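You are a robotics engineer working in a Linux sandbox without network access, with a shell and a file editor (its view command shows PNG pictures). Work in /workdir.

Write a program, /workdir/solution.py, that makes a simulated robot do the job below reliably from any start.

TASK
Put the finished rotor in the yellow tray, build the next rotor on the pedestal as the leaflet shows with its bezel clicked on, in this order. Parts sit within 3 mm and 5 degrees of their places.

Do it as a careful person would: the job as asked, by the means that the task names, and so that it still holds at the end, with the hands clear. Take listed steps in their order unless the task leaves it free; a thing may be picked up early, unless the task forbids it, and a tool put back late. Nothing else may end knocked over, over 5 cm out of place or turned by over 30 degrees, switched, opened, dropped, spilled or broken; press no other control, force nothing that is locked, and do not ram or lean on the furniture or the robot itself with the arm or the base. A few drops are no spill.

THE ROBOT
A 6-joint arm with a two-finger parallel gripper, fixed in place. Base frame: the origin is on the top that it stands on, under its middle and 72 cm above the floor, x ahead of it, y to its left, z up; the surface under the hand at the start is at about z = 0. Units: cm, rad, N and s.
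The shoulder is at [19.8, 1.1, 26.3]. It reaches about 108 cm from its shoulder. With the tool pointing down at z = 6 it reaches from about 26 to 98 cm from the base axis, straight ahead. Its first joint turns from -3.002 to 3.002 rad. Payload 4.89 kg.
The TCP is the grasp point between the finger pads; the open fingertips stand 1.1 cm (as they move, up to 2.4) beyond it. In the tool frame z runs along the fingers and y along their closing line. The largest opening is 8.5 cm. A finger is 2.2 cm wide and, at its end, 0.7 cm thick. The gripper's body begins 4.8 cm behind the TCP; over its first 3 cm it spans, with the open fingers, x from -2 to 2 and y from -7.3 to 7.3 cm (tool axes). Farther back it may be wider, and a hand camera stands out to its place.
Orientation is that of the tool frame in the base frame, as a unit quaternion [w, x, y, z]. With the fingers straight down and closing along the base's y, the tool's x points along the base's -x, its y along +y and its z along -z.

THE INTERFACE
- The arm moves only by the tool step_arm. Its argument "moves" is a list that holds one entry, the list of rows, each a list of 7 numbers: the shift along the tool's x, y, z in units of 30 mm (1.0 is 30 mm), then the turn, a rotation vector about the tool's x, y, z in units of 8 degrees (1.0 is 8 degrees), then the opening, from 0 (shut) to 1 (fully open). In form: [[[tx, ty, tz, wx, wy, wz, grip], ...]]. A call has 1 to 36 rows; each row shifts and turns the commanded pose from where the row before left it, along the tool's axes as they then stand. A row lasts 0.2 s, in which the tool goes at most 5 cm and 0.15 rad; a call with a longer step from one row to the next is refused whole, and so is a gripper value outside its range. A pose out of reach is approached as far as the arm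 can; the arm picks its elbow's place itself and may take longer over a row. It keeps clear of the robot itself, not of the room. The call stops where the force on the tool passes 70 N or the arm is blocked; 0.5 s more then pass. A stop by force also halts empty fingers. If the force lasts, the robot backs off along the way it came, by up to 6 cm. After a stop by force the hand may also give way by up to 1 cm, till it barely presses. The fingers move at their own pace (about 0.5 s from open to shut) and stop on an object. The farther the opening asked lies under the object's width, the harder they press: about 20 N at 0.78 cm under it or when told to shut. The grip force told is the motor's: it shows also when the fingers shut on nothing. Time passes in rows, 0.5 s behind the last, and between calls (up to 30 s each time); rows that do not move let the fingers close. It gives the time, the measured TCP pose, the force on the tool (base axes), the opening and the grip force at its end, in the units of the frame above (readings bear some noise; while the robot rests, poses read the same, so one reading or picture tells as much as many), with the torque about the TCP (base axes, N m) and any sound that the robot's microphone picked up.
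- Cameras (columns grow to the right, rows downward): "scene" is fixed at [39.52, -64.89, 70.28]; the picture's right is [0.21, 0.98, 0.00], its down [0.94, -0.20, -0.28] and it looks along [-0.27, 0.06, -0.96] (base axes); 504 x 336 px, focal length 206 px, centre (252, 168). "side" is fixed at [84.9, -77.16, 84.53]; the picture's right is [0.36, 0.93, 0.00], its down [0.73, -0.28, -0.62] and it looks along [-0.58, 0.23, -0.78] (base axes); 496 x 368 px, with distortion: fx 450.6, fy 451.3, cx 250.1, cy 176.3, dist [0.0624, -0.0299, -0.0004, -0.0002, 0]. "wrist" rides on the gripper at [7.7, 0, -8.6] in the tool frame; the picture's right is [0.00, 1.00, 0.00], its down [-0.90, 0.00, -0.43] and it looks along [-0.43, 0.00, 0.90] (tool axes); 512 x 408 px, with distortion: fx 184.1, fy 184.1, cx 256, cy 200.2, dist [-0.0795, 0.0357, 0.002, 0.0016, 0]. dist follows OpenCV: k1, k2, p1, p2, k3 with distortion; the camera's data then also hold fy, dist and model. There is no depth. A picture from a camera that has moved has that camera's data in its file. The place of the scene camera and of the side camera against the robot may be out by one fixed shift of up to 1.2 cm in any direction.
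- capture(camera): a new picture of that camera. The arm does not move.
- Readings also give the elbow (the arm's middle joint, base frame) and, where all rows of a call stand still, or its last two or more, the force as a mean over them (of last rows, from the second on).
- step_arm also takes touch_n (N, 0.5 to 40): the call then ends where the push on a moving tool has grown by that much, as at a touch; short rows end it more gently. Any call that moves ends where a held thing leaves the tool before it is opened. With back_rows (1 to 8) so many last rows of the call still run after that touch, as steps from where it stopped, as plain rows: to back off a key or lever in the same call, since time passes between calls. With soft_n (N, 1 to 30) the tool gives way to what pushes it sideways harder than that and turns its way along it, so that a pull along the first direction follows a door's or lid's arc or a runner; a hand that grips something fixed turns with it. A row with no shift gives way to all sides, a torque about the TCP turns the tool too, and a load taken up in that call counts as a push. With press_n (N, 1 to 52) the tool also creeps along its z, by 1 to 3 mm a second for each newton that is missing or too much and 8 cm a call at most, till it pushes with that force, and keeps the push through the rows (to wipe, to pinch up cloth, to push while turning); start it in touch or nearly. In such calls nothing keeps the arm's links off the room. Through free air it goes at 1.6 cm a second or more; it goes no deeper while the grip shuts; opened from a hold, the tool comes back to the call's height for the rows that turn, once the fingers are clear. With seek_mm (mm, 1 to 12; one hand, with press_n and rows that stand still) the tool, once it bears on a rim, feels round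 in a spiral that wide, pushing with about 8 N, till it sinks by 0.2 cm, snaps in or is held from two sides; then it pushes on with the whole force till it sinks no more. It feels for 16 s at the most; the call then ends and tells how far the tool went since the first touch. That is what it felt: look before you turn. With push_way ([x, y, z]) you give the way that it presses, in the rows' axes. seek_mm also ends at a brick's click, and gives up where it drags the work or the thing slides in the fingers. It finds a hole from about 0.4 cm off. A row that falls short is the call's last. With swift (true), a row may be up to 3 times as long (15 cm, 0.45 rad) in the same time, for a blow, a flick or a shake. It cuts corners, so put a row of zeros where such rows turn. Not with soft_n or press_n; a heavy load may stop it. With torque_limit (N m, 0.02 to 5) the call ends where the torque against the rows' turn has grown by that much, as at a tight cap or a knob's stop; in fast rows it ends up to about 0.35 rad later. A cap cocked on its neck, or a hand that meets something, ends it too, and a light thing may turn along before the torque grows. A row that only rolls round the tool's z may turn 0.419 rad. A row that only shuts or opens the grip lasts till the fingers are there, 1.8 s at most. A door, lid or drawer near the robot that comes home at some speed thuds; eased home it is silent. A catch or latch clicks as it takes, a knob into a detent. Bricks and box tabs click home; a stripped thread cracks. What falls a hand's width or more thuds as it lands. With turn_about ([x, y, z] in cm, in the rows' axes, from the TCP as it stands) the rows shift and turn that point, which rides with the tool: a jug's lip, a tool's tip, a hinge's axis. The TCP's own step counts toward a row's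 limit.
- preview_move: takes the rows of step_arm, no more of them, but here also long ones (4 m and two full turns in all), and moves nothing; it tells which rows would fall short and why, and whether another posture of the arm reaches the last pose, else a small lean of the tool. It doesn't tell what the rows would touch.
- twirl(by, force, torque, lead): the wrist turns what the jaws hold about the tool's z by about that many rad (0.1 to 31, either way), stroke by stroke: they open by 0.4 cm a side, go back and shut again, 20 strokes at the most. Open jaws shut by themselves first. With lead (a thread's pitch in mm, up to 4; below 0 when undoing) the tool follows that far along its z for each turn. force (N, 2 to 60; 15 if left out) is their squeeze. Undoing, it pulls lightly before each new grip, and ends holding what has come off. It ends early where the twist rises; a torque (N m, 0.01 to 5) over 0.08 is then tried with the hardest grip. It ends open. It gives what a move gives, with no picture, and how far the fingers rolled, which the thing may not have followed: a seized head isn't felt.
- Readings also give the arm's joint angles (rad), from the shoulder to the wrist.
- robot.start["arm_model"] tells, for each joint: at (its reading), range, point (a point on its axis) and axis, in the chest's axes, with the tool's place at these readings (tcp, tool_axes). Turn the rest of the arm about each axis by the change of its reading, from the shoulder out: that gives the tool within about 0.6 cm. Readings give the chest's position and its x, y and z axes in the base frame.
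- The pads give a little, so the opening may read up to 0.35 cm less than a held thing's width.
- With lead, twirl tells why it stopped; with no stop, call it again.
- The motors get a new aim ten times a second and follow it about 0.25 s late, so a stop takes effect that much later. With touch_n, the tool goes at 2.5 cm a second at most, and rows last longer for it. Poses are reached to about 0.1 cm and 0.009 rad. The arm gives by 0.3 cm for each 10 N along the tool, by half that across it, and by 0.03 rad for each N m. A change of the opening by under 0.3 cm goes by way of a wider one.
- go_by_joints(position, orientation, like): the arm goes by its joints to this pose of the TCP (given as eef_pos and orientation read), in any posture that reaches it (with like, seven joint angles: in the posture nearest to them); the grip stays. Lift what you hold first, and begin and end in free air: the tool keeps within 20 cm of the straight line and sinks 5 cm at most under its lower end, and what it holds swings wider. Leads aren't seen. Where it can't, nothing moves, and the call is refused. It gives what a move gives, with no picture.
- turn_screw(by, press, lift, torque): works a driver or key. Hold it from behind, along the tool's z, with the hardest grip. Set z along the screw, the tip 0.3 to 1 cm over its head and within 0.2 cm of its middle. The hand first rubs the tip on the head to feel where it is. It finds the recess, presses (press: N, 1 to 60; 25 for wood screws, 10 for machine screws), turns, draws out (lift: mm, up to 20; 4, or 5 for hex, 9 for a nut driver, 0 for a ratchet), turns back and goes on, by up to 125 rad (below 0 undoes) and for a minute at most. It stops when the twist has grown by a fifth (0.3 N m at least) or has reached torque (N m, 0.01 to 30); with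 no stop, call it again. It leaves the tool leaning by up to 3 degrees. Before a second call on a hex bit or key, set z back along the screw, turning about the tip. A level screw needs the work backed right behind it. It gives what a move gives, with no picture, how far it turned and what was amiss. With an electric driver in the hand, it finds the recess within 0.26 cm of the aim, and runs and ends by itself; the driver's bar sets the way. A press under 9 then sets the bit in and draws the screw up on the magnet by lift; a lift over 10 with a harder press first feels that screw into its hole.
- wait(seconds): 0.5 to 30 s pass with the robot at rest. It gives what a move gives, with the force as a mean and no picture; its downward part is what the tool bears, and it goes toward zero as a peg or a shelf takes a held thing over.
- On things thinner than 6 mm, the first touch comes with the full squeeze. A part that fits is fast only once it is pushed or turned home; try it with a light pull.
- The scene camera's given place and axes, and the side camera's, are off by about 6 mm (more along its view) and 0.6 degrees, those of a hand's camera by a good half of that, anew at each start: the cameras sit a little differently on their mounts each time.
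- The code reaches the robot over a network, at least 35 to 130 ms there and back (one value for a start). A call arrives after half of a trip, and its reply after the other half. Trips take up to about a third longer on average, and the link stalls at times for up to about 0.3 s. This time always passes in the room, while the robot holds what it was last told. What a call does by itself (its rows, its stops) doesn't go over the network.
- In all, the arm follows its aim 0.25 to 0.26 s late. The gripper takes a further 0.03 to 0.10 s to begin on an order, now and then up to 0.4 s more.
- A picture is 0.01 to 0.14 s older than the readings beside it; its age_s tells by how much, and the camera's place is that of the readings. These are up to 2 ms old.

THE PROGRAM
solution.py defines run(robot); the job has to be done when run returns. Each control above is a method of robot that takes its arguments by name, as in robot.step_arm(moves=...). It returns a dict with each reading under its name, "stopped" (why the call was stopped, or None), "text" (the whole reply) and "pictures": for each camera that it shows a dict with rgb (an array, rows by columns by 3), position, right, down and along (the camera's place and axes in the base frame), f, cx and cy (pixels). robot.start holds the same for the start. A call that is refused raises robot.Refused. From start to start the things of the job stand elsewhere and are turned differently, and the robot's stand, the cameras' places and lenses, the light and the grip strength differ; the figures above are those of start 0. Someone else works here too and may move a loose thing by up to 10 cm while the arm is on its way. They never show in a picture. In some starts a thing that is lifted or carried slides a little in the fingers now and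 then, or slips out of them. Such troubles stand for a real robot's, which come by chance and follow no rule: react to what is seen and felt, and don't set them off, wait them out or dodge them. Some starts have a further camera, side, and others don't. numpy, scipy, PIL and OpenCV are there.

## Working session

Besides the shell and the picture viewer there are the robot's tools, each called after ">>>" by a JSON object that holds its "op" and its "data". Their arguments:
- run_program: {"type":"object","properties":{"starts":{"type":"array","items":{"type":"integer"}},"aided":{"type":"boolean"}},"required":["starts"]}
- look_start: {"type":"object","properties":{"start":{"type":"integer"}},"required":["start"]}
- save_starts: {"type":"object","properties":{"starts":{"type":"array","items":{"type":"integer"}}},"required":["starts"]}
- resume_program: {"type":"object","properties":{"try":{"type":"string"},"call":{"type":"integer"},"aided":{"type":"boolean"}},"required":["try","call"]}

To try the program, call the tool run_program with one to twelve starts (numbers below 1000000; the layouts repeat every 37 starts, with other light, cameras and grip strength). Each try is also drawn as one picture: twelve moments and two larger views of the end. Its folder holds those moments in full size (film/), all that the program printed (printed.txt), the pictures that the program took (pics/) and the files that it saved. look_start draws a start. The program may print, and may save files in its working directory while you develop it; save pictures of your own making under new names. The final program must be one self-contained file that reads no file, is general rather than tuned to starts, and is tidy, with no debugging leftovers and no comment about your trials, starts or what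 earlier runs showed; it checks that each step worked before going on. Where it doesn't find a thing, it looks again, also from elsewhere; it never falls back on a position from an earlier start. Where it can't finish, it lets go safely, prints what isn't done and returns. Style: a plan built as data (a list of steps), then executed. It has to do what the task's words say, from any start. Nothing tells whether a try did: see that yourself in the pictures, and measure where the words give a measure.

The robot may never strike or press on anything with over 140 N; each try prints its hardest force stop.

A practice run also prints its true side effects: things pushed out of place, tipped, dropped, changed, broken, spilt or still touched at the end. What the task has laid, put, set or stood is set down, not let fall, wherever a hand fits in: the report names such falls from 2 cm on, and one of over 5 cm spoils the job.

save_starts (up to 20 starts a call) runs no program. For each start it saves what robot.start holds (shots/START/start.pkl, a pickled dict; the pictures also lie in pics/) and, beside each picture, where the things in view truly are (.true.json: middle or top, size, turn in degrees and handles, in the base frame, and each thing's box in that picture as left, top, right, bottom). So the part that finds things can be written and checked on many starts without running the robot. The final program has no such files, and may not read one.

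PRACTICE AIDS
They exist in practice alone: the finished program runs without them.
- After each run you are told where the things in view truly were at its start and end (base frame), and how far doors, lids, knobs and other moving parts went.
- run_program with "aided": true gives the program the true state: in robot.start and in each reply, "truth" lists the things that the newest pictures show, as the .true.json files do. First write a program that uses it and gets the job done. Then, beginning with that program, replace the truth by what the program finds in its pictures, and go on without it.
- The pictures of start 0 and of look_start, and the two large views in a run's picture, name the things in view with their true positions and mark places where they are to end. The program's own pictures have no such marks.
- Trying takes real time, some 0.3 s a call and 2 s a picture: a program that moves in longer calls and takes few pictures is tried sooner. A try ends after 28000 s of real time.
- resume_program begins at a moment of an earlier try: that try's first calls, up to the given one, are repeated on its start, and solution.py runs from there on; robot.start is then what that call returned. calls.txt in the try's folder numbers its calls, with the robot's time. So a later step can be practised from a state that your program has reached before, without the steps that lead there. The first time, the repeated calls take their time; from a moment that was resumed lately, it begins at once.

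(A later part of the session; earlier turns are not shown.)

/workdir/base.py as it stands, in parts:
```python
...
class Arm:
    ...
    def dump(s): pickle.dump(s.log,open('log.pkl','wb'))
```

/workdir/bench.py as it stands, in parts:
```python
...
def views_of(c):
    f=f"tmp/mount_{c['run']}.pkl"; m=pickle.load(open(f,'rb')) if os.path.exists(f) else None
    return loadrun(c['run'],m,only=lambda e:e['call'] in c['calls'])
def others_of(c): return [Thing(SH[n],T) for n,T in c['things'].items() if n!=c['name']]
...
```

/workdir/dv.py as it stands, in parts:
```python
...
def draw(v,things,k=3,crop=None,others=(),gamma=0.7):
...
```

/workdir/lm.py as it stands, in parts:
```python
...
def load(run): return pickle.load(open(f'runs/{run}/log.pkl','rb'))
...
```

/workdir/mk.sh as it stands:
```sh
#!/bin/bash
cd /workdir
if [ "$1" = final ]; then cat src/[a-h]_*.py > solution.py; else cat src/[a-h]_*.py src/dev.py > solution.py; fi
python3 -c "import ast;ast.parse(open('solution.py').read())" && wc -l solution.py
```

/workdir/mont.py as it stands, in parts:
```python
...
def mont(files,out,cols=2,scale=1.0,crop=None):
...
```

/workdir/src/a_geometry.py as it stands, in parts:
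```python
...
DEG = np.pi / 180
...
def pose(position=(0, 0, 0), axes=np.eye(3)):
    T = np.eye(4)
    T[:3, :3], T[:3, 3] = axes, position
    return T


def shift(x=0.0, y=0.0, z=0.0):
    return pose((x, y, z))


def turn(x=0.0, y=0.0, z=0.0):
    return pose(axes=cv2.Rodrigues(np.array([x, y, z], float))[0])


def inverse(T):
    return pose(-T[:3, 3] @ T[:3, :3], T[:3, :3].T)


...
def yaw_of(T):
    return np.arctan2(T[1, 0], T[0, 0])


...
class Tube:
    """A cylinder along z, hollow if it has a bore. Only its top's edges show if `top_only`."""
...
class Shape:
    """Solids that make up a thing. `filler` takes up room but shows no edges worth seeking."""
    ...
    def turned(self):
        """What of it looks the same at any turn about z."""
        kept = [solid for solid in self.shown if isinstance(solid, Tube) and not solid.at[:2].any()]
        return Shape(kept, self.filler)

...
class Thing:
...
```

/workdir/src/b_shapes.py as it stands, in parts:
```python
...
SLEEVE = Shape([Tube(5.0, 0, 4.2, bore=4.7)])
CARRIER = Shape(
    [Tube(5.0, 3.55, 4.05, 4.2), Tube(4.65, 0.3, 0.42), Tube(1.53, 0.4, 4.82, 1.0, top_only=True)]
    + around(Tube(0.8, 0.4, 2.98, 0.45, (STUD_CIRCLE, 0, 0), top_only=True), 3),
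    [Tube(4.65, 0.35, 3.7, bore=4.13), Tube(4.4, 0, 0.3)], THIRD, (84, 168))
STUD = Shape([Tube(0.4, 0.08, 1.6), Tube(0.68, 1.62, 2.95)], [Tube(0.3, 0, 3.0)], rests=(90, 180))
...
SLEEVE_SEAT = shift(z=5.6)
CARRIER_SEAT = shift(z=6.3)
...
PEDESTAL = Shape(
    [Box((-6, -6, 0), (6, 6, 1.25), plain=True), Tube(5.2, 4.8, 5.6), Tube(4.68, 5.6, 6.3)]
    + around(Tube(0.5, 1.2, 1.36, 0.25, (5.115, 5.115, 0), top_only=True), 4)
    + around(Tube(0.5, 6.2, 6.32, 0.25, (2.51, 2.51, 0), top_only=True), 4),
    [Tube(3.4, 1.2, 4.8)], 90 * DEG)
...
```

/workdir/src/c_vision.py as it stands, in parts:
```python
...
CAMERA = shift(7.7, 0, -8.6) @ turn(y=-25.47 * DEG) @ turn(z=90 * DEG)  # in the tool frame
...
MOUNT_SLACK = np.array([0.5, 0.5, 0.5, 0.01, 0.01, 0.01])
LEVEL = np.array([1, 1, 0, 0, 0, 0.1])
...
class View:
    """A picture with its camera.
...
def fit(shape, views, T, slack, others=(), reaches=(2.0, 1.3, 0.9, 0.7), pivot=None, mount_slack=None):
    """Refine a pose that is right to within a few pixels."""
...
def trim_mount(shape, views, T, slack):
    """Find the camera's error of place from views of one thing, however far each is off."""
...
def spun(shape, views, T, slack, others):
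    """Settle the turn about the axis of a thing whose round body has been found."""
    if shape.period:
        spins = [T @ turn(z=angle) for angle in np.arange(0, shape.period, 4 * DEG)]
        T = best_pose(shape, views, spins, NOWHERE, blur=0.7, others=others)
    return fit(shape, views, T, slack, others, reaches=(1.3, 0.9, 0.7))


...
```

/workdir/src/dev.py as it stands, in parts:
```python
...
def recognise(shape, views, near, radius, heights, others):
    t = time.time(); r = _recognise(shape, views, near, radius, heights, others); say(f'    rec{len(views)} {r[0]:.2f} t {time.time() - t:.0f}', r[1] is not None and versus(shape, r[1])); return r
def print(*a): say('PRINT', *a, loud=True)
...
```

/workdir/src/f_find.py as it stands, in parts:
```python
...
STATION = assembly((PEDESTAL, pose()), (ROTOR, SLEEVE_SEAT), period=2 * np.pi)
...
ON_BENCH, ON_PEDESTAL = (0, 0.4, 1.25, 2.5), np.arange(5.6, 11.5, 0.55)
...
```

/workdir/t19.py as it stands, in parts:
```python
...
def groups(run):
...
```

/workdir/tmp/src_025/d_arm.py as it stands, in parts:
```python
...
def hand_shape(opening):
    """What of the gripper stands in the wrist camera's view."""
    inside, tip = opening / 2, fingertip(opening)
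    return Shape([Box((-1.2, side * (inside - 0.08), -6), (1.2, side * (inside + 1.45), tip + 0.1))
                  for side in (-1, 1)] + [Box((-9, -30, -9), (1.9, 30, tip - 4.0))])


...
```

```bash
cd /workdir && ./mk.sh final && python3 -m pyflakes solution.py 2>&1 | head; cat dv.py t28.py t29.py t30.py bench.py; ls runs | tail -30
```

```text
1474 solution.py
python3.13: No module named pyflakes
import glob, pickle, json, sys, time, os
src=''.join(open(f).read() for f in sorted(glob.glob('/workdir/src/[a-h]_*.py')))
exec(compile(src,'SRC','exec'))
from mont import mont
np.set_printoptions(suppress=True,linewidth=180,precision=3)
def loadrun(run, mount=None, only=None):
    d=glob.glob(f'runs/{run}')[0]; log=pickle.load(open(d+'/log.pkl','rb'))
    files=[f for f in sorted(glob.glob(d+'/pics/*.png'),key=lambda f:int(os.path.basename(f).split('_')[0])) if not os.path.basename(f).startswith('000')]
    files=files[-len(log):]
    own=mount is None; mount=np.zeros(6) if mount is None else mount; V=[]
    for e,f in zip(log,files):
        if only and not only(e): continue
        pic=dict(e['pic'],rgb=cv2.imread(f)[:,:,::-1]); w,*xyz=e['orientation']
        T=pose(e['eef_pos'],Rotation.from_quat([*xyz,w]).as_matrix())
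        v=View(pic,T@CAMERA,log[-1].get('mount',mount) if own else mount,[Thing(hand_shape(e['opening']),T)]) if e['cam']=='wrist' else View(pic,pose(pic['position'],np.transpose([pic[k] for k in ('right','down','along')])))
        v.tag=e['tag']; v.truth=e['truth']; v.tool=T; v.file=f; v.call=e.get('call'); v.e=e; V.append(v)
    return V
def truths(V):
    TT={}
    for v in V:
        for t in v.truth or []:
            if 'centre' in t: TT[(t['name'],round(t['centre'][0]/3),round(t['centre'][1]/3))]=t
    return lambda n:[t for t in TT.values() if n in t['name']]
def draw(v,things,k=3,crop=None,others=(),gamma=0.7):
    im=cv2.resize(v.rgb[:,:,::-1],None,fx=k,fy=k,interpolation=cv2.INTER_CUBIC); im=(255*(im/255.)**gamma).astype(np.uint8)
    for shape,T in things:
        P,n=v.outline(shape,T,2.0,[*v.hand,*others])
        for u in v.project(apply(T,P)):
            u=(u+0.5)*k-0.5
            if abs(u).max()<5000: cv2.circle(im,(int(round(u[0])),int(round(u[1]))),1 if k>2 else 0,(0,0,255),-1)
    if crop:
        shape,T=things[0]; c=(v.project(apply(T,shape.centre))*k).astype(int); h=int(crop*k)
        im=cv2.getRectSubPix(im,(2*h,2*h),(float(c[0]),float(c[1])))
    return im
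def bgr(v): return v.rgb[:,:,::-1].copy()
def known_things(g,B,V):
    lf=min(g('leaflet'),key=lambda t:norm(t['centre'][:2]-apply(B,(31,2,0))[:2])); L=shift(*lf['centre'][:2])@turn(z=(lf['yaw']+90)*DEG)@shift(-9.5)
    tr=[t for v in V for t in v.truth if 'tray' in t['name']][0]; tr=shift(*tr.get('top',tr.get('centre'))[:2])@turn(z=tr['yaw']*DEG)
    known=dict(ped=Thing(PEDESTAL,B),rotor=Thing(ROTOR,B@SLEEVE_SEAT),leaf=Thing(LEAFLET,L),rack=Thing(RACK,B@shift(14,15)),tray=Thing(TRAY,tr))
    for n,sh in (('sleeve',SLEEVE),('carrier',CARRIER),('bezel',BEZEL)): t=g(n)[0]; known[n]=Thing(sh,shift(*t['centre'][:2])@turn(z=(t['yaw']+90*(n=='carrier'))*DEG))
    return known
exec(open('t16.py').read().split("if __name__")[0])
class FB(Builder):
    def __init__(s,c):
        s.things=c.things; s.room=c.room; s.arm=c.arm; s.bench=c.things['pedestal'].T; s.duds=[]; s.last_seen={}; s.unsure=[]
    def move(s,name,part,g,onto=None):
        s.out.append(f"c{g.cost:.1f} p{tilt_of(g.pick@g.grip@DOWN)/DEG:.0f}/{tilt_of(g.seat@g.grip@DOWN)/DEG:.0f}->T{tilt_of(g.seat)/DEG:.0f}"); s.things[name]=Thing(part.shape,g.seat)
def chain(b,name,part):
    b.out=[]; t=time.time()
    for _ in range(3):
        try: b.set_aside(name,part)
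        except Trouble: b.out.append('FAIL'); break
        if tilt_of(b.things[name].T)<0.1: break
    return ' '.join(b.out)+f' t{time.time()-t:.0f}'
rng=np.random.default_rng(int(sys.argv[1]))
for k in range(14):
    s=rng.integers(37); b=FB(layout(s)); part,tilt=[(A_STUD,90),(A_STUD,90),(A_STUD,180),(A_HUB,68.5),(A_HUB,162),(A_HUB,90),(A_STUD,90)][k%7]
    while 1:
        p=rng.uniform((-22,-25,0),(22,35,0)); T=shift(*apply(b.bench,p))@turn(z=rng.uniform(0,6.28))@part.shape.tipped([tilt],np.inf)[0]; th=Thing(part.shape,T)
        if min(o.distance(apply(T,part.shape.corners)).min() for o in b.room+b.others())>0.05: break
    near=min(o.distance(apply(T,part.shape.corners)).min() for o in b.room+b.others())
    b.things['x']=th; print(s,'stud' if part is A_STUD else 'hub',tilt,p[:2].round(),f'near {near:.1f} r {norm(T[:2,3]):.0f}',chain(b,'x',part),flush=True)
exec(open('bench.py').read().split("if __name__")[0])
run,lo,hi=sys.argv[1],int(sys.argv[2]),int(sys.argv[3])
V=loadrun(run,None,only=lambda e:lo<=e['call']<=hi); name=V[0].tag[5:]; sh=SH[name]
oth=[Thing(SH[n],T) for n,T in V[0].e['things'].items() if n!=name]
t=time.time(); m,T=recognise(sh,V,np.array(eval(sys.argv[4]),float),0.8,ON_BENCH,oth); print(m,time.time()-t,apply(T,sh.centre),tilt_of(T)/DEG)
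W=[v.without(oth) for v in V]
for v in W:
    points, normals = v.outline(sh, T, 1.0, oth); field, pixels = v.directions(), v.project(apply(T, points))
    x, y = (pixels - v.project(apply(T, sh.centre))).T; sec=(np.arctan2(y, x) // (60 * DEG)).astype(int) % 6
    print([ '%.2f/%d'%(lambda a,s:(a/(s+1e-6),s*(sec==k).sum()))(*agreement(field,pixels[sec==k],normals[sec==k])) if (sec==k).any() else '-' for k in range(6)])
cv2.imwrite('tmp/a.png',np.vstack([np.hstack([draw(v,[(sh,T)],k=3,crop=28,others=oth) for v in V]),np.hstack([draw(v,[(Shape([Tube(0.01,1.5,1.51)]),T)],k=3,crop=28) for v in V])]))
exec(open('t28.py').read().split("rng=")[0]); exec(open('bench.py').read().split("if __name__")[0].split('\n',2)[2])
def cell_of(run,call):
    log=pickle.load(open(f'runs/{run}/log.pkl','rb')); e=[e for e in log if e['call']>=call][0]
    c=Fake(); c.things={n:Thing(SH[n],T) for n,T in e['things'].items()}; B=c.things['pedestal'].T
    c.room=[ROBOT_BASE,Thing(BACKDROP,c.things['leaflet'].T),Thing(NEXT_STATION,B)]; return FB(c)
if __name__=='__main__':
    b=cell_of('028_start34',256); th=b.things['second stud']; print(inverse(b.bench)@b.things['leaflet'].T, inverse(b.things['leaflet'].T)@th.T)
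    for cost,grip in list(grips(A_STUD))[:1]:
        for T in twins(STUD,th.T)[::2]:
            q=joints_for(T@grip); q2=joints_for(shift(z=HOVER)@T@grip)
            print(q is not None and q2 is not None and (b.clearance([q,q2],2.5,[TABLE]+b.others('second stud')),[gaps(hand_balls(2.5),[T@grip],[r])[0].round(1) for r in b.room]))
# index of close-up groups in runs
exec(open('dv.py').read())
SH={st.name:st.part.shape for st in PLAN}; SH.update(pedestal=PEDESTAL,rack=RACK,tray=TRAY,leaflet=LEAFLET)
def tool_of(e):
    w,*xyz=e['orientation']; return pose(e['eef_pos'],Rotation.from_quat([*xyz,w]).as_matrix())
def index(run):
    log=pickle.load(open(f'runs/{run}/log.pkl','rb')); out=[]; i=0
    while i<len(log)-3:
        g=log[i:i+4]
        if all(e['tag'].startswith('find ') and e['tag']==g[0]['tag'] for e in g):
            S=[tool_of(e)@CAMERA@turn(x=12*DEG) for e in g]; A=[np.eye(3)-np.outer(s[:3,2],s[:3,2]) for s in S]
            p=np.linalg.lstsq(np.vstack(A),np.concatenate([a@s[:3,3] for a,s in zip(A,S)]),rcond=None)[0]
            if max(norm(a@(p-s[:3,3])) for a,s in zip(A,S))<0.7 and p[2]>0.8:
                tt={(t['name'],tuple(t['centre'])):t for e in g for t in e['truth'] or [] if 'centre' in t}
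                near=[t for t in tt.values() if norm(t['centre'][:2]-p[:2])<(2.6 if 'stud' in t['name'] or 'hub' in t['name'] else 5) and t['centre'][2]<6]
                out.append(dict(run=run,calls=[e['call'] for e in g],p=p,name=g[0]['tag'][5:],near=near,things=g[0]['things'])); i+=4; continue
        i+=1
    return out
def views_of(c):
    f=f"tmp/mount_{c['run']}.pkl"; m=pickle.load(open(f,'rb')) if os.path.exists(f) else None
    return loadrun(c['run'],m,only=lambda e:e['call'] in c['calls'])
def others_of(c): return [Thing(SH[n],T) for n,T in c['things'].items() if n!=c['name']]
if __name__=='__main__':
    C=[c for d in sorted(glob.glob('runs/02[4-9]_*')+glob.glob('runs/0[3-9]?_*')) if os.path.exists(d+'/dev.txt') for c in index(d[5:])]
    pickle.dump(C,open('tmp/groups.pkl','wb'))
    from collections import Counter
    print(Counter((c['name'].split()[-1],tuple((t['name'].split()[-1],t['tilt']>20) for t in c['near'])) for c in C))
023_start0
023_start12
023_start5
023_start9
024_start0
024_start12
024_start5
024_start9
025_start18
025_start24
025_start29
025_start34
025_start5
025_start7
025_start8
025_start9
027_start7
027_start9
028_start1
028_start10
028_start11
028_start2
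028_start24
028_start26
028_start3
028_start32
028_start34
028_start5
028_start6
028_start7
```

>>> {"op": "run_program", "data": {"starts": [113,124]}}

```text
start 113: the program ran to its end; ended at 2376 s after 1110 calls; force stops 0; side effects: none; picture: runs/029_start113/film.png
truly, at the start (base frame, cm): finished rotor middle [54.0, -26.8, 9.5], turned -180.0 degrees; yellow tray top [73.0, -25.8, 0.4], turned 180.0 degrees; aluminium sleeve middle [36.9, -18.8, 2.1], turned -78.0 degrees; moulded carrier middle [30.1, -36.4, 2.4], turned -143.0 degrees; drive stud middle [45.2, -37.4, 1.5], turned -64.0 degrees; drive stud middle [88.6, -22.5, 1.5], turned -48.0 degrees; drive stud middle [56.0, -33.3, 1.5], turned 100.0 degrees; steel hub middle [65.1, -44.5, 2.2], turned -74.0 degrees; tabbed bezel middle [90.7, -45.9, 1.4], turned 19.0 degrees; yellow tray middle [73.0, -25.8, 1.0], turned 180.0 degrees; leaflet middle [56.7, -58.5, 13.3], turned -180.0 degrees
truly, at the end (base frame, cm): finished rotor middle [72.9, -26.0, 4.3], turned 150.0 degrees; yellow tray top [73.0, -25.8, 0.4], turned -180.0 degrees; aluminium sleeve middle [54.0, -26.8, 7.7], turned -86.0 degrees; moulded carrier middle [54.0, -26.8, 8.7], turned -60.0 degrees; drive stud middle [56.5, -25.3, 9.1], turned 22.0 degrees; drive stud middle [51.4, -25.3, 9.1], turned -42.0 degrees; drive stud middle [56.0, -33.3, 1.5], turned 100.0 degrees; steel hub middle [65.1, -44.5, 2.2], turned -74.0 degrees; tabbed bezel middle [90.7, -45.9, 1.4], turned 19.0 degrees; leaflet middle [56.7, -58.5, 13.3], turned -180.0 degrees; yellow tray middle [73.0, -25.8, 1.0], turned -180.0 degrees
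sleeve: it has left the hand
sleeve: it is no longer where it was
third stud: it is no longer where it was
third stud: it is no longer where it was
third stud: it is no longer where it was
third stud: it is no longer where it was
third stud: it is no longer where it was
third stud: it is no longer where it was
third stud: it is no longer where it was
third stud: it is no longer where it was
Stopped: no success with the third stud. Not done: third stud, hub, bezel.

start 124: the program ran to its end; ended at 546 s after 322 calls; force stops 0; side effects: none; picture: runs/029_start124/film.png
truly, at the start (base frame, cm): finished rotor middle [59.0, -26.8, 9.5], turned -180.0 degrees; yellow tray top [75.3, -24.3, 0.4], turned 5.0 degrees; aluminium sleeve middle [55.6, -40.6, 2.1], turned -103.0 degrees; moulded carrier middle [35.7, -32.1, 2.4], turned -94.0 degrees; drive stud middle [86.8, -26.0, 1.5], turned 147.0 degrees; drive stud middle [87.5, -39.3, 1.5], turned -123.0 degrees; drive stud middle [74.9, -45.6, 1.5], turned -86.0 degrees; steel hub middle [40.2, -18.9, 2.2], turned 10.0 degrees; tabbed bezel middle [99.8, -26.1, 1.4], turned -148.0 degrees
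truly, at the end (base frame, cm): finished rotor middle [75.2, -24.5, 4.3], turned 155.0 degrees; yellow tray top [75.3, -24.3, 0.4], turned 5.0 degrees; aluminium sleeve middle [59.0, -26.8, 7.7], turned -97.0 degrees; moulded carrier middle [59.0, -26.8, 8.7], turned -60.0 degrees; drive stud middle [56.5, -25.4, 9.1], turned 144.0 degrees; drive stud middle [59.1, -29.7, 9.1], turned 173.0 degrees; drive stud middle [61.5, -25.3, 9.1], turned 1.0 degrees; steel hub middle [59.0, -26.8, 11.3], turned 10.0 degrees; tabbed bezel middle [59.0, -26.8, 11.0], turned 60.0 degrees; yellow tray middle [75.3, -24.3, 1.0], turned 5.0 degrees; leaflet middle [62.8, -58.4, 13.3], turned -180.0 degrees
```

```bash
cd /workdir && ls runs/029_start113/pics | wc -l; grep -n "capture" runs/029_start113/calls.txt | sed -n '60,130p' | cut -c1-80 | tr '\n' ';' | cut -c1-3000; head -3 runs/029_start113/calls.txt | cut -c1-300; cat mont.py
```

```text
924
128:128 253.4 s capture;130:130 260.6 s capture;132:132 264.0 s capture;134:134 267.6 s capture;136:136 271.2 s capture;138:138 278.0 s capture;140:140 282.2 s capture;142:142 285.6 s capture;144:144 289.1 s capture;146:146 295.5 s capture;148:148 298.9 s capture;150:150 302.4 s capture;152:152 306.6 s capture;154:154 315.1 s capture;156:156 319.2 s capture;158:158 324.6 s capture;160:160 327.0 s capture;162:162 334.4 s capture;164:164 337.8 s capture;166:166 341.4 s capture;168:168 345.2 s capture;171:171 356.9 s capture;179:179 367.3 s capture;181:181 368.8 s capture;191:191 385.4 s capture;193:193 389.6 s capture;195:195 393.9 s capture;198:198 403.8 s capture;214:214 422.7 s capture;216:216 425.9 s capture;218:218 431.1 s capture;220:220 433.9 s capture;222:222 436.1 s capture;224:224 438.5 s capture;226:226 444.1 s capture;228:228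 448.0 s capture;231:231 451.2 s capture;238:238 460.4 s capture;240:240 463.0 s capture;242:242 468.6 s capture;244:244 471.8 s capture;246:246 473.9 s capture;248:248 477.1 s capture;250:250 482.1 s capture;252:252 486.2 s capture;255:255 491.9 s capture;267:267 504.4 s capture;278:278 518.4 s capture;280:280 522.6 s capture;282:282 527.1 s capture;285:285 534.2 s capture;296:296 548.6 s capture;308:308 567.7 s capture;310:310 571.9 s capture;312:312 576.4 s capture;315:315 582.4 s capture;327:327 594.6 s capture;342:342 616.1 s capture;344:344 620.3 s capture;346:346 624.8 s capture;349:349 633.0 s capture;368:368 658.1 s capture;370:370 662.5 s capture;372:372 666.7 s capture;375:375 673.5 s capture;394:394 700.2 s capture;396:396 704.4 s capture;398:398 708.8 s capture;401:401 718.5 s capture;408:408 728.6 s capture;410:410 732.4 s capture;
1 1.1 s step_arm
2 2.3 s step_arm
3 2.3 s capture
import sys,cv2,numpy as np
def mont(files,out,cols=2,scale=1.0,crop=None):
    ims=[cv2.imread(f) if isinstance(f,str) else f for f in files]
    if crop: ims=[i[crop[1]:crop[3],crop[0]:crop[2]] for i in ims]
    ims=[cv2.resize(i,None,fx=scale,fy=scale,interpolation=cv2.INTER_CUBIC) for i in ims]
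    h=max(i.shape[0] for i in ims); w=max(i.shape[1] for i in ims)
    rows=(len(ims)+cols-1)//cols
    M=np.zeros((rows*h,cols*w,3),np.uint8)
    for k,i in enumerate(ims):
        M[k//cols*h:k//cols*h+i.shape[0],k%cols*w:k%cols*w+i.shape[1]]=i
    cv2.imwrite(out,M)
if __name__=='__main__':
    mont(sys.argv[4:],sys.argv[1],int(sys.argv[2]),float(sys.argv[3]))
```

View /workdir/runs/029_start113/film.png

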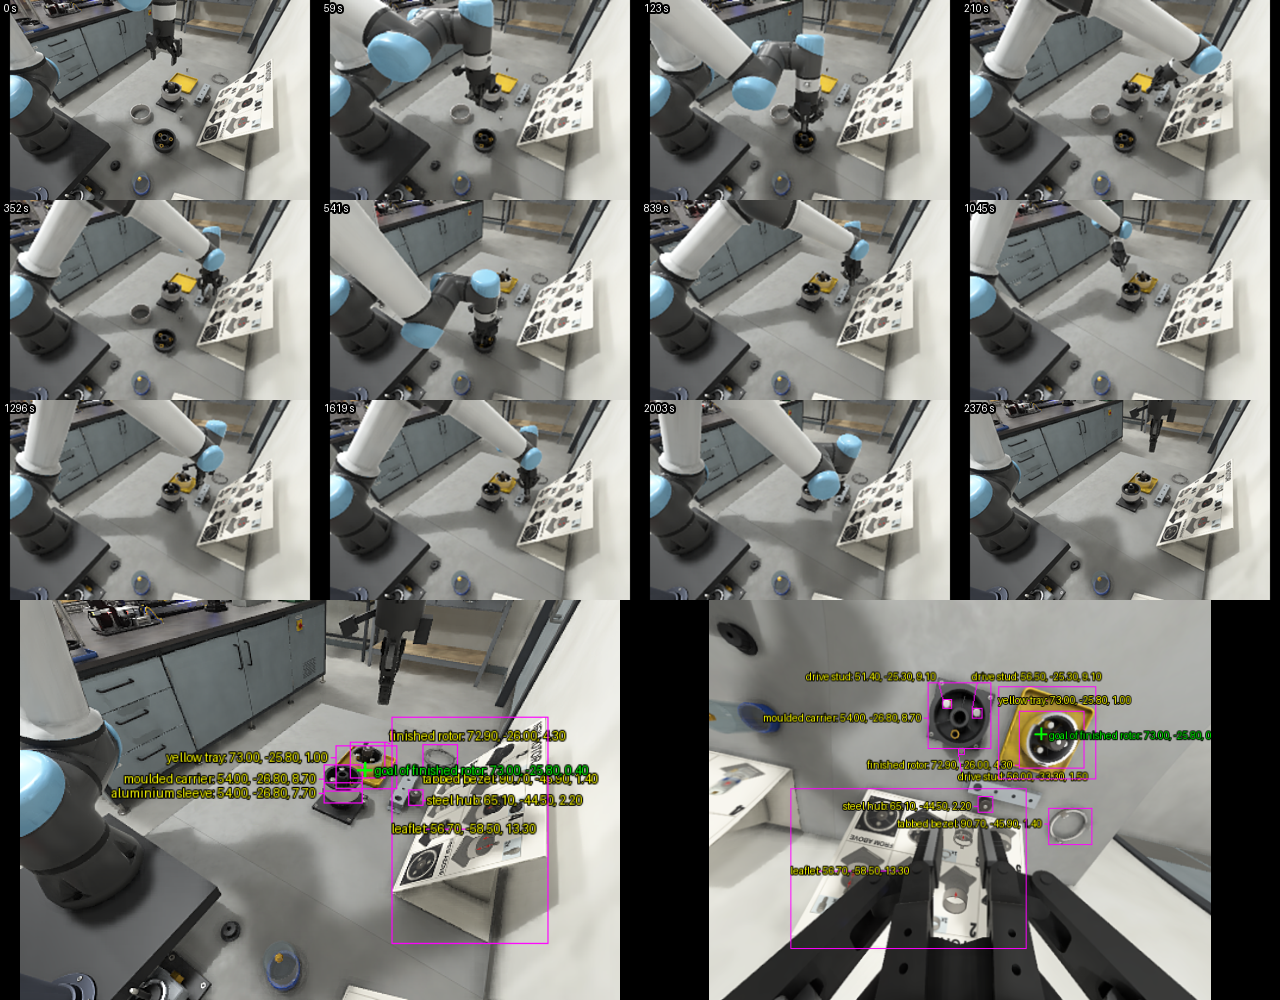

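```bash
cd /workdir; ls runs/029_start113/pics | sort -n | sed -n '1,12p' | tr '\n' ' '; cat runs/029_start113/pics/$(ls runs/029_start113/pics | sort -n | grep json | sed -n 30p); echo; sed -n '395,520p' runs/029_start113/calls.txt | grep -n . | awk '{print $4}' | cut -c1 | tr -d '\n'; echo; ls runs/029_start113/pics | sort -n | grep png | sed -n '125,175p' | tr '\n' ' '
```

```text
000_scene.json 000_scene.png 000_side.json 000_side.png 000_wrist.json 000_wrist.png 003_scene.json 003_scene.png 005_wrist.json 005_wrist.png 007_wrist.json 007_wrist.png {"position": [78.3, -47.26, 17.69], "right": [-0.1094, 0.994, -0.0018], "down": [0.6363, 0.0714, 0.7681], "along": [0.7637, 0.0829, -0.6403], "f": 184.1, "cx": 256.0, "cy": 200.2, "fy": 184.1, "dist": [-0.0795, 0.0357, 0.002, 0.0016, 0], "model": "radial", "age_s": 0.048}
scscsscsssssscscscscscscscscscscscscscscscscscscscscscscscscscscscscscscscscscscscscscscscscsscsssssscscscscscscscscscscscscsc
412_wrist.png 414_wrist.png 418_wrist.png 437_wrist.png 439_wrist.png 442_wrist.png 445_wrist.png 452_wrist.png 454_wrist.png 456_wrist.png 458_wrist.png 460_wrist.png 462_wrist.png 465_wrist.png 467_wrist.png 469_wrist.png 471_wrist.png 473_wrist.png 475_wrist.png 477_wrist.png 480_wrist.png 482_wrist.png 484_wrist.png 486_wrist.png 488_wrist.png 490_wrist.png 492_wrist.png 494_wrist.png 496_wrist.png 498_wrist.png 500_wrist.png 503_wrist.png 505_wrist.png 507_wrist.png 509_wrist.png 511_wrist.png 513_wrist.png 515_wrist.png 517_wrist.png 519_wrist.png 521_wrist.png 524_wrist.png 526_wrist.png 528_wrist.png 530_wrist.png 532_wrist.png 534_wrist.png 537_wrist.png 544_wrist.png 547_wrist.png 549_wrist.png 
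```

```bash
cd /workdir && cat > jv.py <<'EOF'
exec(open('dv.py').read())
def loadjson(run, lo=0, hi=9999, mount=None):
    mount=np.zeros(6) if mount is None else mount; V=[]
    for f in sorted(glob.glob(f'runs/{run}/pics/*_wrist.png'),key=lambda f:int(os.path.basename(f).split('_')[0])):
        n=int(os.path.basename(f).split('_')[0])
        if n==0 or not lo<=n<=hi: continue
        pic=json.load(open(f[:-3]+'json')); pic['rgb']=cv2.imread(f)[:,:,::-1]
        A=np.transpose([pic[k] for k in ('right','down','along')]); U,_,W=np.linalg.svd(A); C=pose(pic['position'],U@W); T=C@inverse(CAMERA)
        v=View(pic,C,mount,[Thing(hand_shape(0),T)]); v.call=n; v.tool=T; V.append(v)
    return V
EOF
cat > t33.py <<'EOF'
exec(open('jv.py').read())
V=loadjson('029_start113',0,32); print([v.call for v in V]); V=V[:11]
T=shift(54,-26.8)@turn(z=-90*DEG)
T=trim_mount(STATION.turned(),V[:7],T,LEVEL); T=fit(STATION.turned(),V,T,LEVEL,mount_slack=MOUNT_SLACK); T=spun(STATION,V,T,LEVEL,()); T=fit(STATION,V,T,LEVEL,mount_slack=MOUNT_SLACK)
print(T[:3,3],yaw_of(T)/DEG,V[0].mount); pickle.dump(V[0].mount,open('tmp/m113.pkl','wb'))
W=loadjson('029_start113',32,560,V[0].mount)
for v in W:
    S=v.given@turn(x=12*DEG); p=S[:3,3]+S[:3,2]*(1.5-S[2,3])/S[2,2]; print(v.call,p[:2].round(),round(S[2,3]),end=' | ')
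EOF
python3 t33.py
```

```text
[5, 7, 10, 12, 15, 17, 20, 23, 25, 28, 30]
[ 53.969 -26.712   0.   ] -89.93181205405487 [ 0.007 -0.506  0.196 -0.002 -0.002 -0.003]
34 [ 34. -14.] 29 | 37 [ 34. -30.] 29 | 39 [ 34. -46.] 29 | 42 [ 54. -47.] 29 | 44 [ 54. -30.] 29 | 46 [ 54. -15.] 29 | 49 [ 74. -14.] 29 | 51 [ 74. -30.] 29 | 53 [ 74. -46.] 29 | 56 [ 94. -46.] 25 | 58 [ 94. -30.] 28 | 60 [ 94. -14.] 29 | 63 [ 91. -46.] 19 | 65 [ 91. -46.] 19 | 68 [ 91. -46.] 18 | 70 [ 91. -46.] 18 | 74 [ 37. -18.] 21 | 76 [ 37. -19.] 18 | 79 [ 37. -19.] 22 | 81 [ 37. -19.] 20 | 85 [ 29. -37.] 20 | 87 [ 30. -37.] 23 | 90 [ 31. -37.] 18 | 92 [ 30. -36.] 21 | 96 [ 65. -44.] 18 | 98 [ 66. -44.] 16 | 100 [ 65. -44.] 19 | 103 [ 65. -45.] 17 | 106 [ 45. -38.] 18 | 109 [ 45. -38.] 20 | 111 [ 45. -38.] 14 | 113 [ 45. -37.] 19 | 117 [ 89. -22.] 19 | 119 [ 89. -22.] 14 | 121 [ 89. -22.] 20 | 124 [ 89. -22.] 14 | 127 [ 56. -34.] 20 | 129 [ 56. -34.] 20 | 132 [ 56. -34.] 22 | 134 [ 56. -33.] 25 | 137 [ 56. -33.] 14 | 139 [ 56. -33.] 20 | 142 [ 56. -33.] 22 | 144 [ 56. -33.] 26 | 147 [ 67. -34.] 14 | 149 [ 67. -34.] 20 | 151 [ 67. -34.] 14 | 153 [ 67. -34.] 19 | 156 [ 68. -44.] 19 | 158 [ 69. -44.] 14 | 160 [ 68. -44.] 20 | 162 [ 68. -44.] 14 | 165 [ 67. -47.] 14 | 167 [ 67. -46.] 20 | 169 [ 67. -46.] 14 | 171 [ 67. -46.] 19 | 174 [ 65. -47.] 19 | 176 [ 65. -47.] 14 | 178 [ 65. -47.] 20 | 180 [ 65. -47.] 14 | 183 [ 34. -24.] 14 | 185 [ 34. -24.] 20 | 187 [ 34. -23.] 14 | 189 [ 34. -23.] 19 | 192 [ 63. -44.] 19 | 194 [ 63. -44.] 14 | 196 [ 63. -44.] 20 | 198 [ 62. -44.] 14 | 202 [ 52. -26.] 27 | 210 [ 72. -24.] 24 | 212 [ 72. -24.] 23 | 223 [ 72. -27.] 19 | 225 [ 74. -26.] 20 | 228 [ 74. -24.] 19 | 231 [ 43. -18.] 18 | 248 [ 41. -20.] 24 | 250 [ 41. -21.] 26 | 252 [ 40. -21.] 22 | 254 [ 41. -21.] 26 | 256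 [ 36. -18.] 24 | 259 [ 37. -18.] 21 | 261 [ 36. -19.] 25 | 263 [ 36. -19.] 23 | 266 [ 43. -18.] 18 | 273 [ 41. -20.] 24 | 276 [ 41. -21.] 28 | 278 [ 40. -21.] 22 | 280 [ 40. -21.] 26 | 282 [ 42. -20.] 26 | 284 [ 42. -20.] 21 | 286 [ 42. -21.] 23 | 288 [ 41. -21.] 25 | 292 [ 41. -14.] 18 | 304 [ 56. -21.] 23 | 316 [ 52. -30.] 23 | 318 [ 56. -28.] 24 | 320 [ 56. -24.] 23 | 323 [ 32. -33.] 19 | 335 [ 53. -26.] 27 | 347 [ 52. -30.] 24 | 350 [ 56. -28.] 25 | 352 [ 56. -23.] 24 | 355 [ 52. -26.] 25 | 367 [ 53. -26.] 27 | 383 [ 52. -30.] 24 | 385 [ 56. -28.] 25 | 387 [ 56. -23.] 24 | 390 [ 44. -34.] 18 | 410 [ 58. -22.] 24 | 412 [ 59. -26.] 25 | 414 [ 55. -29.] 24 | 418 [ 85. -20.] 19 | 437 [ 49. -29.] 24 | 439 [ 54. -27.] 25 | 442 [ 53. -22.] 24 | 445 [ 55. -30.] 18 | 452 [ 57. -33.] 27 | 454 [ 56. -33.] 28 | 456 [ 55. -34.] 22 | 458 [ 56. -34.] 26 | 460 [ 56. -33.] 23 | 462 [ 56. -33.] 22 | 465 [ 56. -33.] 20 | 467 [ 56. -33.] 20 | 469 [ 56. -33.] 21 | 471 [ 56. -33.] 22 | 473 [ 56. -33.] 20 | 475 [ 56. -33.] 25 | 477 [ 63. -43.] 19 | 480 [ 62. -43.] 14 | 482 [ 63. -43.] 20 | 484 [ 62. -43.] 14 | 486 [ 60. -44.] 14 | 488 [ 61. -44.] 20 | 490 [ 61. -44.] 14 | 492 [ 61. -44.] 19 | 494 [ 65. -46.] 19 | 496 [ 65. -46.] 14 | 498 [ 65. -46.] 20 | 500 [ 65. -46.] 14 | 503 [ 71. -43.] 14 | 505 [ 72. -43.] 20 | 507 [ 72. -43.] 14 | 509 [ 72. -43.] 19 | 511 [ 57. -25.] 31 | 513 [ 58. -25.] 27 | 515 [ 57. -25.] 33 | 517 [ 57. -25.] 12 | 519 [ 50. -30.] 13 | 521 [ 50. -30.] 23 | 524 [ 50. -30.] 13 | 526 [ 51. -29.] 20 | 528 [ 61. -34.] 22 | 530 [ 61. -34.] 20 | 532 [ 61. -34.] 20 | 534 [ 61. -34.] 20 | 537 [ 55. -30.] 18 | 544 [ 56. -33.] 27 | 547 [ 56. -33.] 28 | 549 [ 55. -34.] 22 | 551 [ 56. -34.] 26 | 553 [ 56. -33.] 23 | 555 [ 56. -33.] 22 | 557 [ 56. -33.] 20 | 559 [ 56. -33.] 20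 | 
```

```bash
cd /workdir && cat > t34.py <<'EOF'
exec(open('jv.py').read())
m=pickle.load(open('tmp/m113.pkl','rb')); B=shift(53.97,-26.71)@turn(z=-90*DEG); S=shift(56,-33.25)
oth=[Thing(PEDESTAL,B),Thing(SLEEVE,B@SLEEVE_SEAT),Thing(CARRIER,B@CARRIER_SEAT)]
V=[v for v in loadjson('029_start113',445,475,m) if v.call in (445,460,462,465,467,469,471,473)]
print(V[0].tool)
cv2.imwrite('tmp/a.png',np.vstack([np.hstack([draw(v,[(STUD,S)],k=3,crop=26,others=oth) for v in V]),np.hstack([draw(v,[(Shape([Tube(0.01,1.5,1.51)]),S)],k=3,crop=26) for v in V])]))
a=cv2.imread('tmp/a.png'); b=draw(V[0],[(STUD,S)],k=1.5,others=oth); mont([a,b],'tmp/a.png',1)
EOF
python3 t34.py
```

```text
[[ -0.268   0.964   0.002  56.049]
 [  0.964   0.268   0.005 -33.484]
 [  0.005   0.004  -1.      9.715]
 [  0.      0.      0.      1.   ]]
```

View /workdir/tmp/a.png

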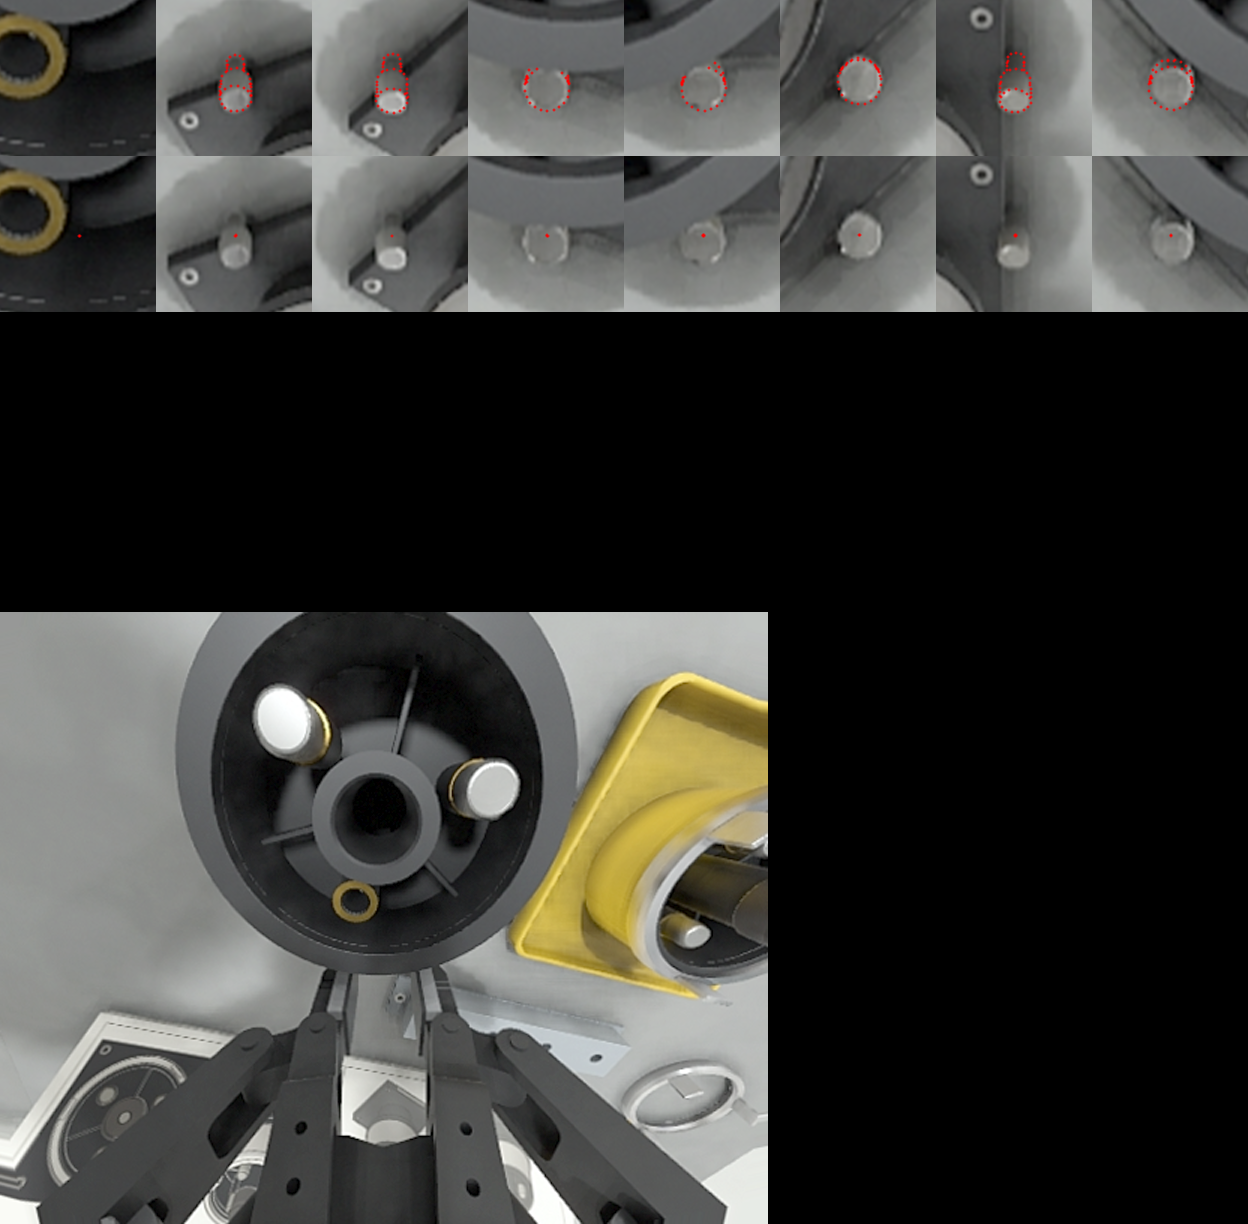

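```bash
cd /workdir && sed -i "s#if os.path.exists(d+'/dev.txt')#if os.path.exists(d+'/log.pkl') and os.path.getsize(d+'/log.pkl')>1000#" bench.py && time python3 bench.py; ls tmp/mount_* 2>/dev/null; nproc; free -m
```

```text
Counter({('stud', ()): 269, ('stud', (('stud', False),)): 84, ('stud', (('stud', True),)): 56, ('hub', (('hub', False),)): 26, ('sleeve', (('sleeve', False),)): 24, ('carrier', (('carrier', False),)): 23, ('bezel', (('bezel', False),)): 21, ('stud', (('hub', False),)): 12, ('hub', ()): 4, ('stud', (('carrier', False),)): 4, ('hub', (('stud', False),)): 3, ('rotor', (('carrier', False),)): 3, ('hub', (('hub', True),)): 3, ('rotor', (('stud', False),)): 2, ('rotor', (('hub', True),)): 2, ('rotor', ()): 2, ('hub', (('sleeve', False),)): 1, ('rotor', (('sleeve', False),)): 1, ('stud', (('tray', False),)): 1, ('rotor', (('rotor', False),)): 1, ('stud', (('stud', True), ('hub', False))): 1, ('bezel', ()): 1, ('stud', (('hub', True),)): 1, ('sleeve', ()): 1})
tmp/mount_024_start0.pkl
tmp/mount_024_start12.pkl
tmp/mount_024_start5.pkl
tmp/mount_024_start9.pkl
2
               total        used        free      shared  buff/cache   available
Mem:            3984         382        3445          13         389        3602
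Swap:              0           0           0
real	0m0.535s
user	0m0.683s
sys	0m0.052s
```

```bash
cd /workdir && cat > t32.py <<'EOF'
# dataset of stud candidates: 4-view groups, with the current recogniser's answer
exec(open('bench.py').read().split("if __name__")[0])
C=[c for c in pickle.load(open('tmp/groups.pkl','rb')) if 'stud' in c['name']]
part=int(sys.argv[1]); out=[]
for i,c in enumerate(C):
    if i%2!=part: continue
    V=views_of(c); oth=others_of(c); t=time.time()
    m,T=recognise(STUD,V,c['p'],1.0+0.5*STUD.size,ON_BENCH,oth)
    c.update(m=m,T=T,i=i,t=time.time()-t); out.append(c)
pickle.dump(out,open(f'tmp/studs{part}.pkl','wb'))
EOF
export OMP_NUM_THREADS=1 OPENBLAS_NUM_THREADS=1; (timeout 570 python3 t32.py 0 & timeout 570 python3 t32.py 1; wait); ls -la tmp/studs*.pkl
```

```text
ls: cannot access 'tmp/studs*.pkl': No such file or directory
```

```bash
cd /workdir && cat > t32.py <<'EOF'
# dataset of stud candidates: 4-view groups, with the current recogniser's answer
exec(open('bench.py').read().split("if __name__")[0])
cv2.setNumThreads(1)
C=[c for c in pickle.load(open('tmp/groups.pkl','rb')) if 'stud' in c['name']]
for i,c in enumerate(C):
    c['i']=i; st=[t for t in c['near'] if 'stud' in t['name']]; c['kind']='none' if not st else 'lying' if st[0]['tilt']>20 else 'up'
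C=[c for c in C if c['kind']=='lying']+[c for c in C if c['kind']=='up'][::3]+[c for c in C if c['kind']=='none'][::2]
part=int(sys.argv[1]); out=[]
for c in C[part::2]:
    V=views_of(c); oth=others_of(c); t=time.time()
    m,T=recognise(STUD,V,c['p'],1.0+0.5*STUD.size,ON_BENCH,oth)
    c.update(m=m,T=T,t=time.time()-t); out.append(c); print(c['i'],c['kind'],round(m,2),round(c['t'],1),flush=True)
    pickle.dump(out,open(f'tmp/studs{part}.pkl','wb'))
EOF
export OMP_NUM_THREADS=1 OPENBLAS_NUM_THREADS=1; nohup python3 t32.py 0 > tmp/o0.txt 2>&1 &
cd /workdir; export OMP_NUM_THREADS=1 OPENBLAS_NUM_THREADS=1; nohup python3 t32.py 1 > tmp/o1.txt 2>&1 &
sleep 240; cat tmp/o0.txt tmp/o1.txt | tr '\n' ';'
```

```text
28 lying 0.51 4.5;41 lying 0.64 4.4;74 lying 0.54 4.2;102 lying 0.41 5.8;127 lying 0.57 5.6;129 lying 0.22 4.6;136 lying 0.52 3.9;144 lying 0.55 4.1;154 lying 0.63 4.9;156 lying 0.49 5.0;166 lying 0.55 3.9;177 lying 0.97 2.5;179 lying 0.4 5.3;202 lying 0.41 4.3;220 lying 0.4 5.8;234 lying 0.35 5.5;242 lying 0.38 5.8;289 lying 0.25 5.6;305 lying 0.2 5.4;323 lying 0.25 5.4;327 lying 0.13 6.4;333 lying 0.39 5.4;352 lying 0.42 5.2;358 lying 0.19 5.4;367 lying 0.72 1.1;370 lying 0.72 1.0;374 lying 0.6 4.1;383 lying 0.37 5.6;426 lying 0 5.2;3 up 1.33 0.5;21 up 1.88 0.4;38 up 1.25 0.6;50 up 1.2 0.5;56 up 0.01 4.6;73 up 1.61 0.6;122 up 1.68 0.3;152 up 1.53 0.4;187 up 1.67 0.3;206 up 0 4.7;272 up 1.89 0.3;304 up 0 3.7;364 up 1.45 0.3;384 up 0.01 5.0;8 none 0 4.6;13 none 0 4.8;17 none 0 5.2;24 none 0 5.6;31 none 0 3.7;43 none 0 4.7;58 none 0 3.5;62 none 0.0 5.2;66 none 0 3.3;77 none 0 4.1;86 none 0 4.0;90 none 0.12 3.2;94 none 0 3.3;98 none 0 4.1;104 none 0.0 3.8;108 none 0 4.4;112 none 0 3.4;116 none 0 3.6;40 lying 0.59 4.6;57 lying 0.4 5.5;84 lying 0.05 5.6;103 lying 0.18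 5.4;128 lying 0.61 5.6;130 lying 0.43 4.9;139 lying 0.37 4.0;146 lying 0.57 4.1;155 lying 0.92 1.4;162 lying 0.5 5.2;171 lying 0.44 4.1;178 lying 0.65 5.5;199 lying 0.32 4.4;214 lying 0.26 5.6;233 lying 0.31 5.7;241 lying 0.3 6.6;288 lying 0.2 6.2;293 lying 0 5.4;308 lying 0.43 5.3;324 lying 0.17 5.4;332 lying 0 5.4;349 lying 0.14 4.9;357 lying 0 5.0;366 lying 0.54 4.3;369 lying 0.6 4.4;371 lying 0.66 4.1;382 lying 0.6 6.1;393 lying 0 4.9;0 up 1.74 0.5;10 up 0 4.9;33 up 0.05 4.0;44 up 0.03 4.1;53 up 1.26 0.3;70 up 1.25 0.3;83 up 1.01 0.7;125 up 1.26 0.7;174 up 2.31 0.2;190 up 0.98 0.7;252 up 1.03 0.5;286 up 1.17 0.8;348 up 0.01 3.9;379 up 1.52 0.4;6 none 0 4.6;11 none 0.01 5.1;15 none 0 5.2;22 none 0 4.3;29 none 0.05 3.4;34 none 0 5.4;46 none 0 3.9;60 none 0.18 3.1;64 none 0 3.2;75 none 0.41 2.8;80 none 0 6.0;88 none 0 3.7;92 none 0 3.6;96 none 0 4.0;100 none 0.0 3.8;106 none 0.04 5.0;110 none 0 4.0;
```

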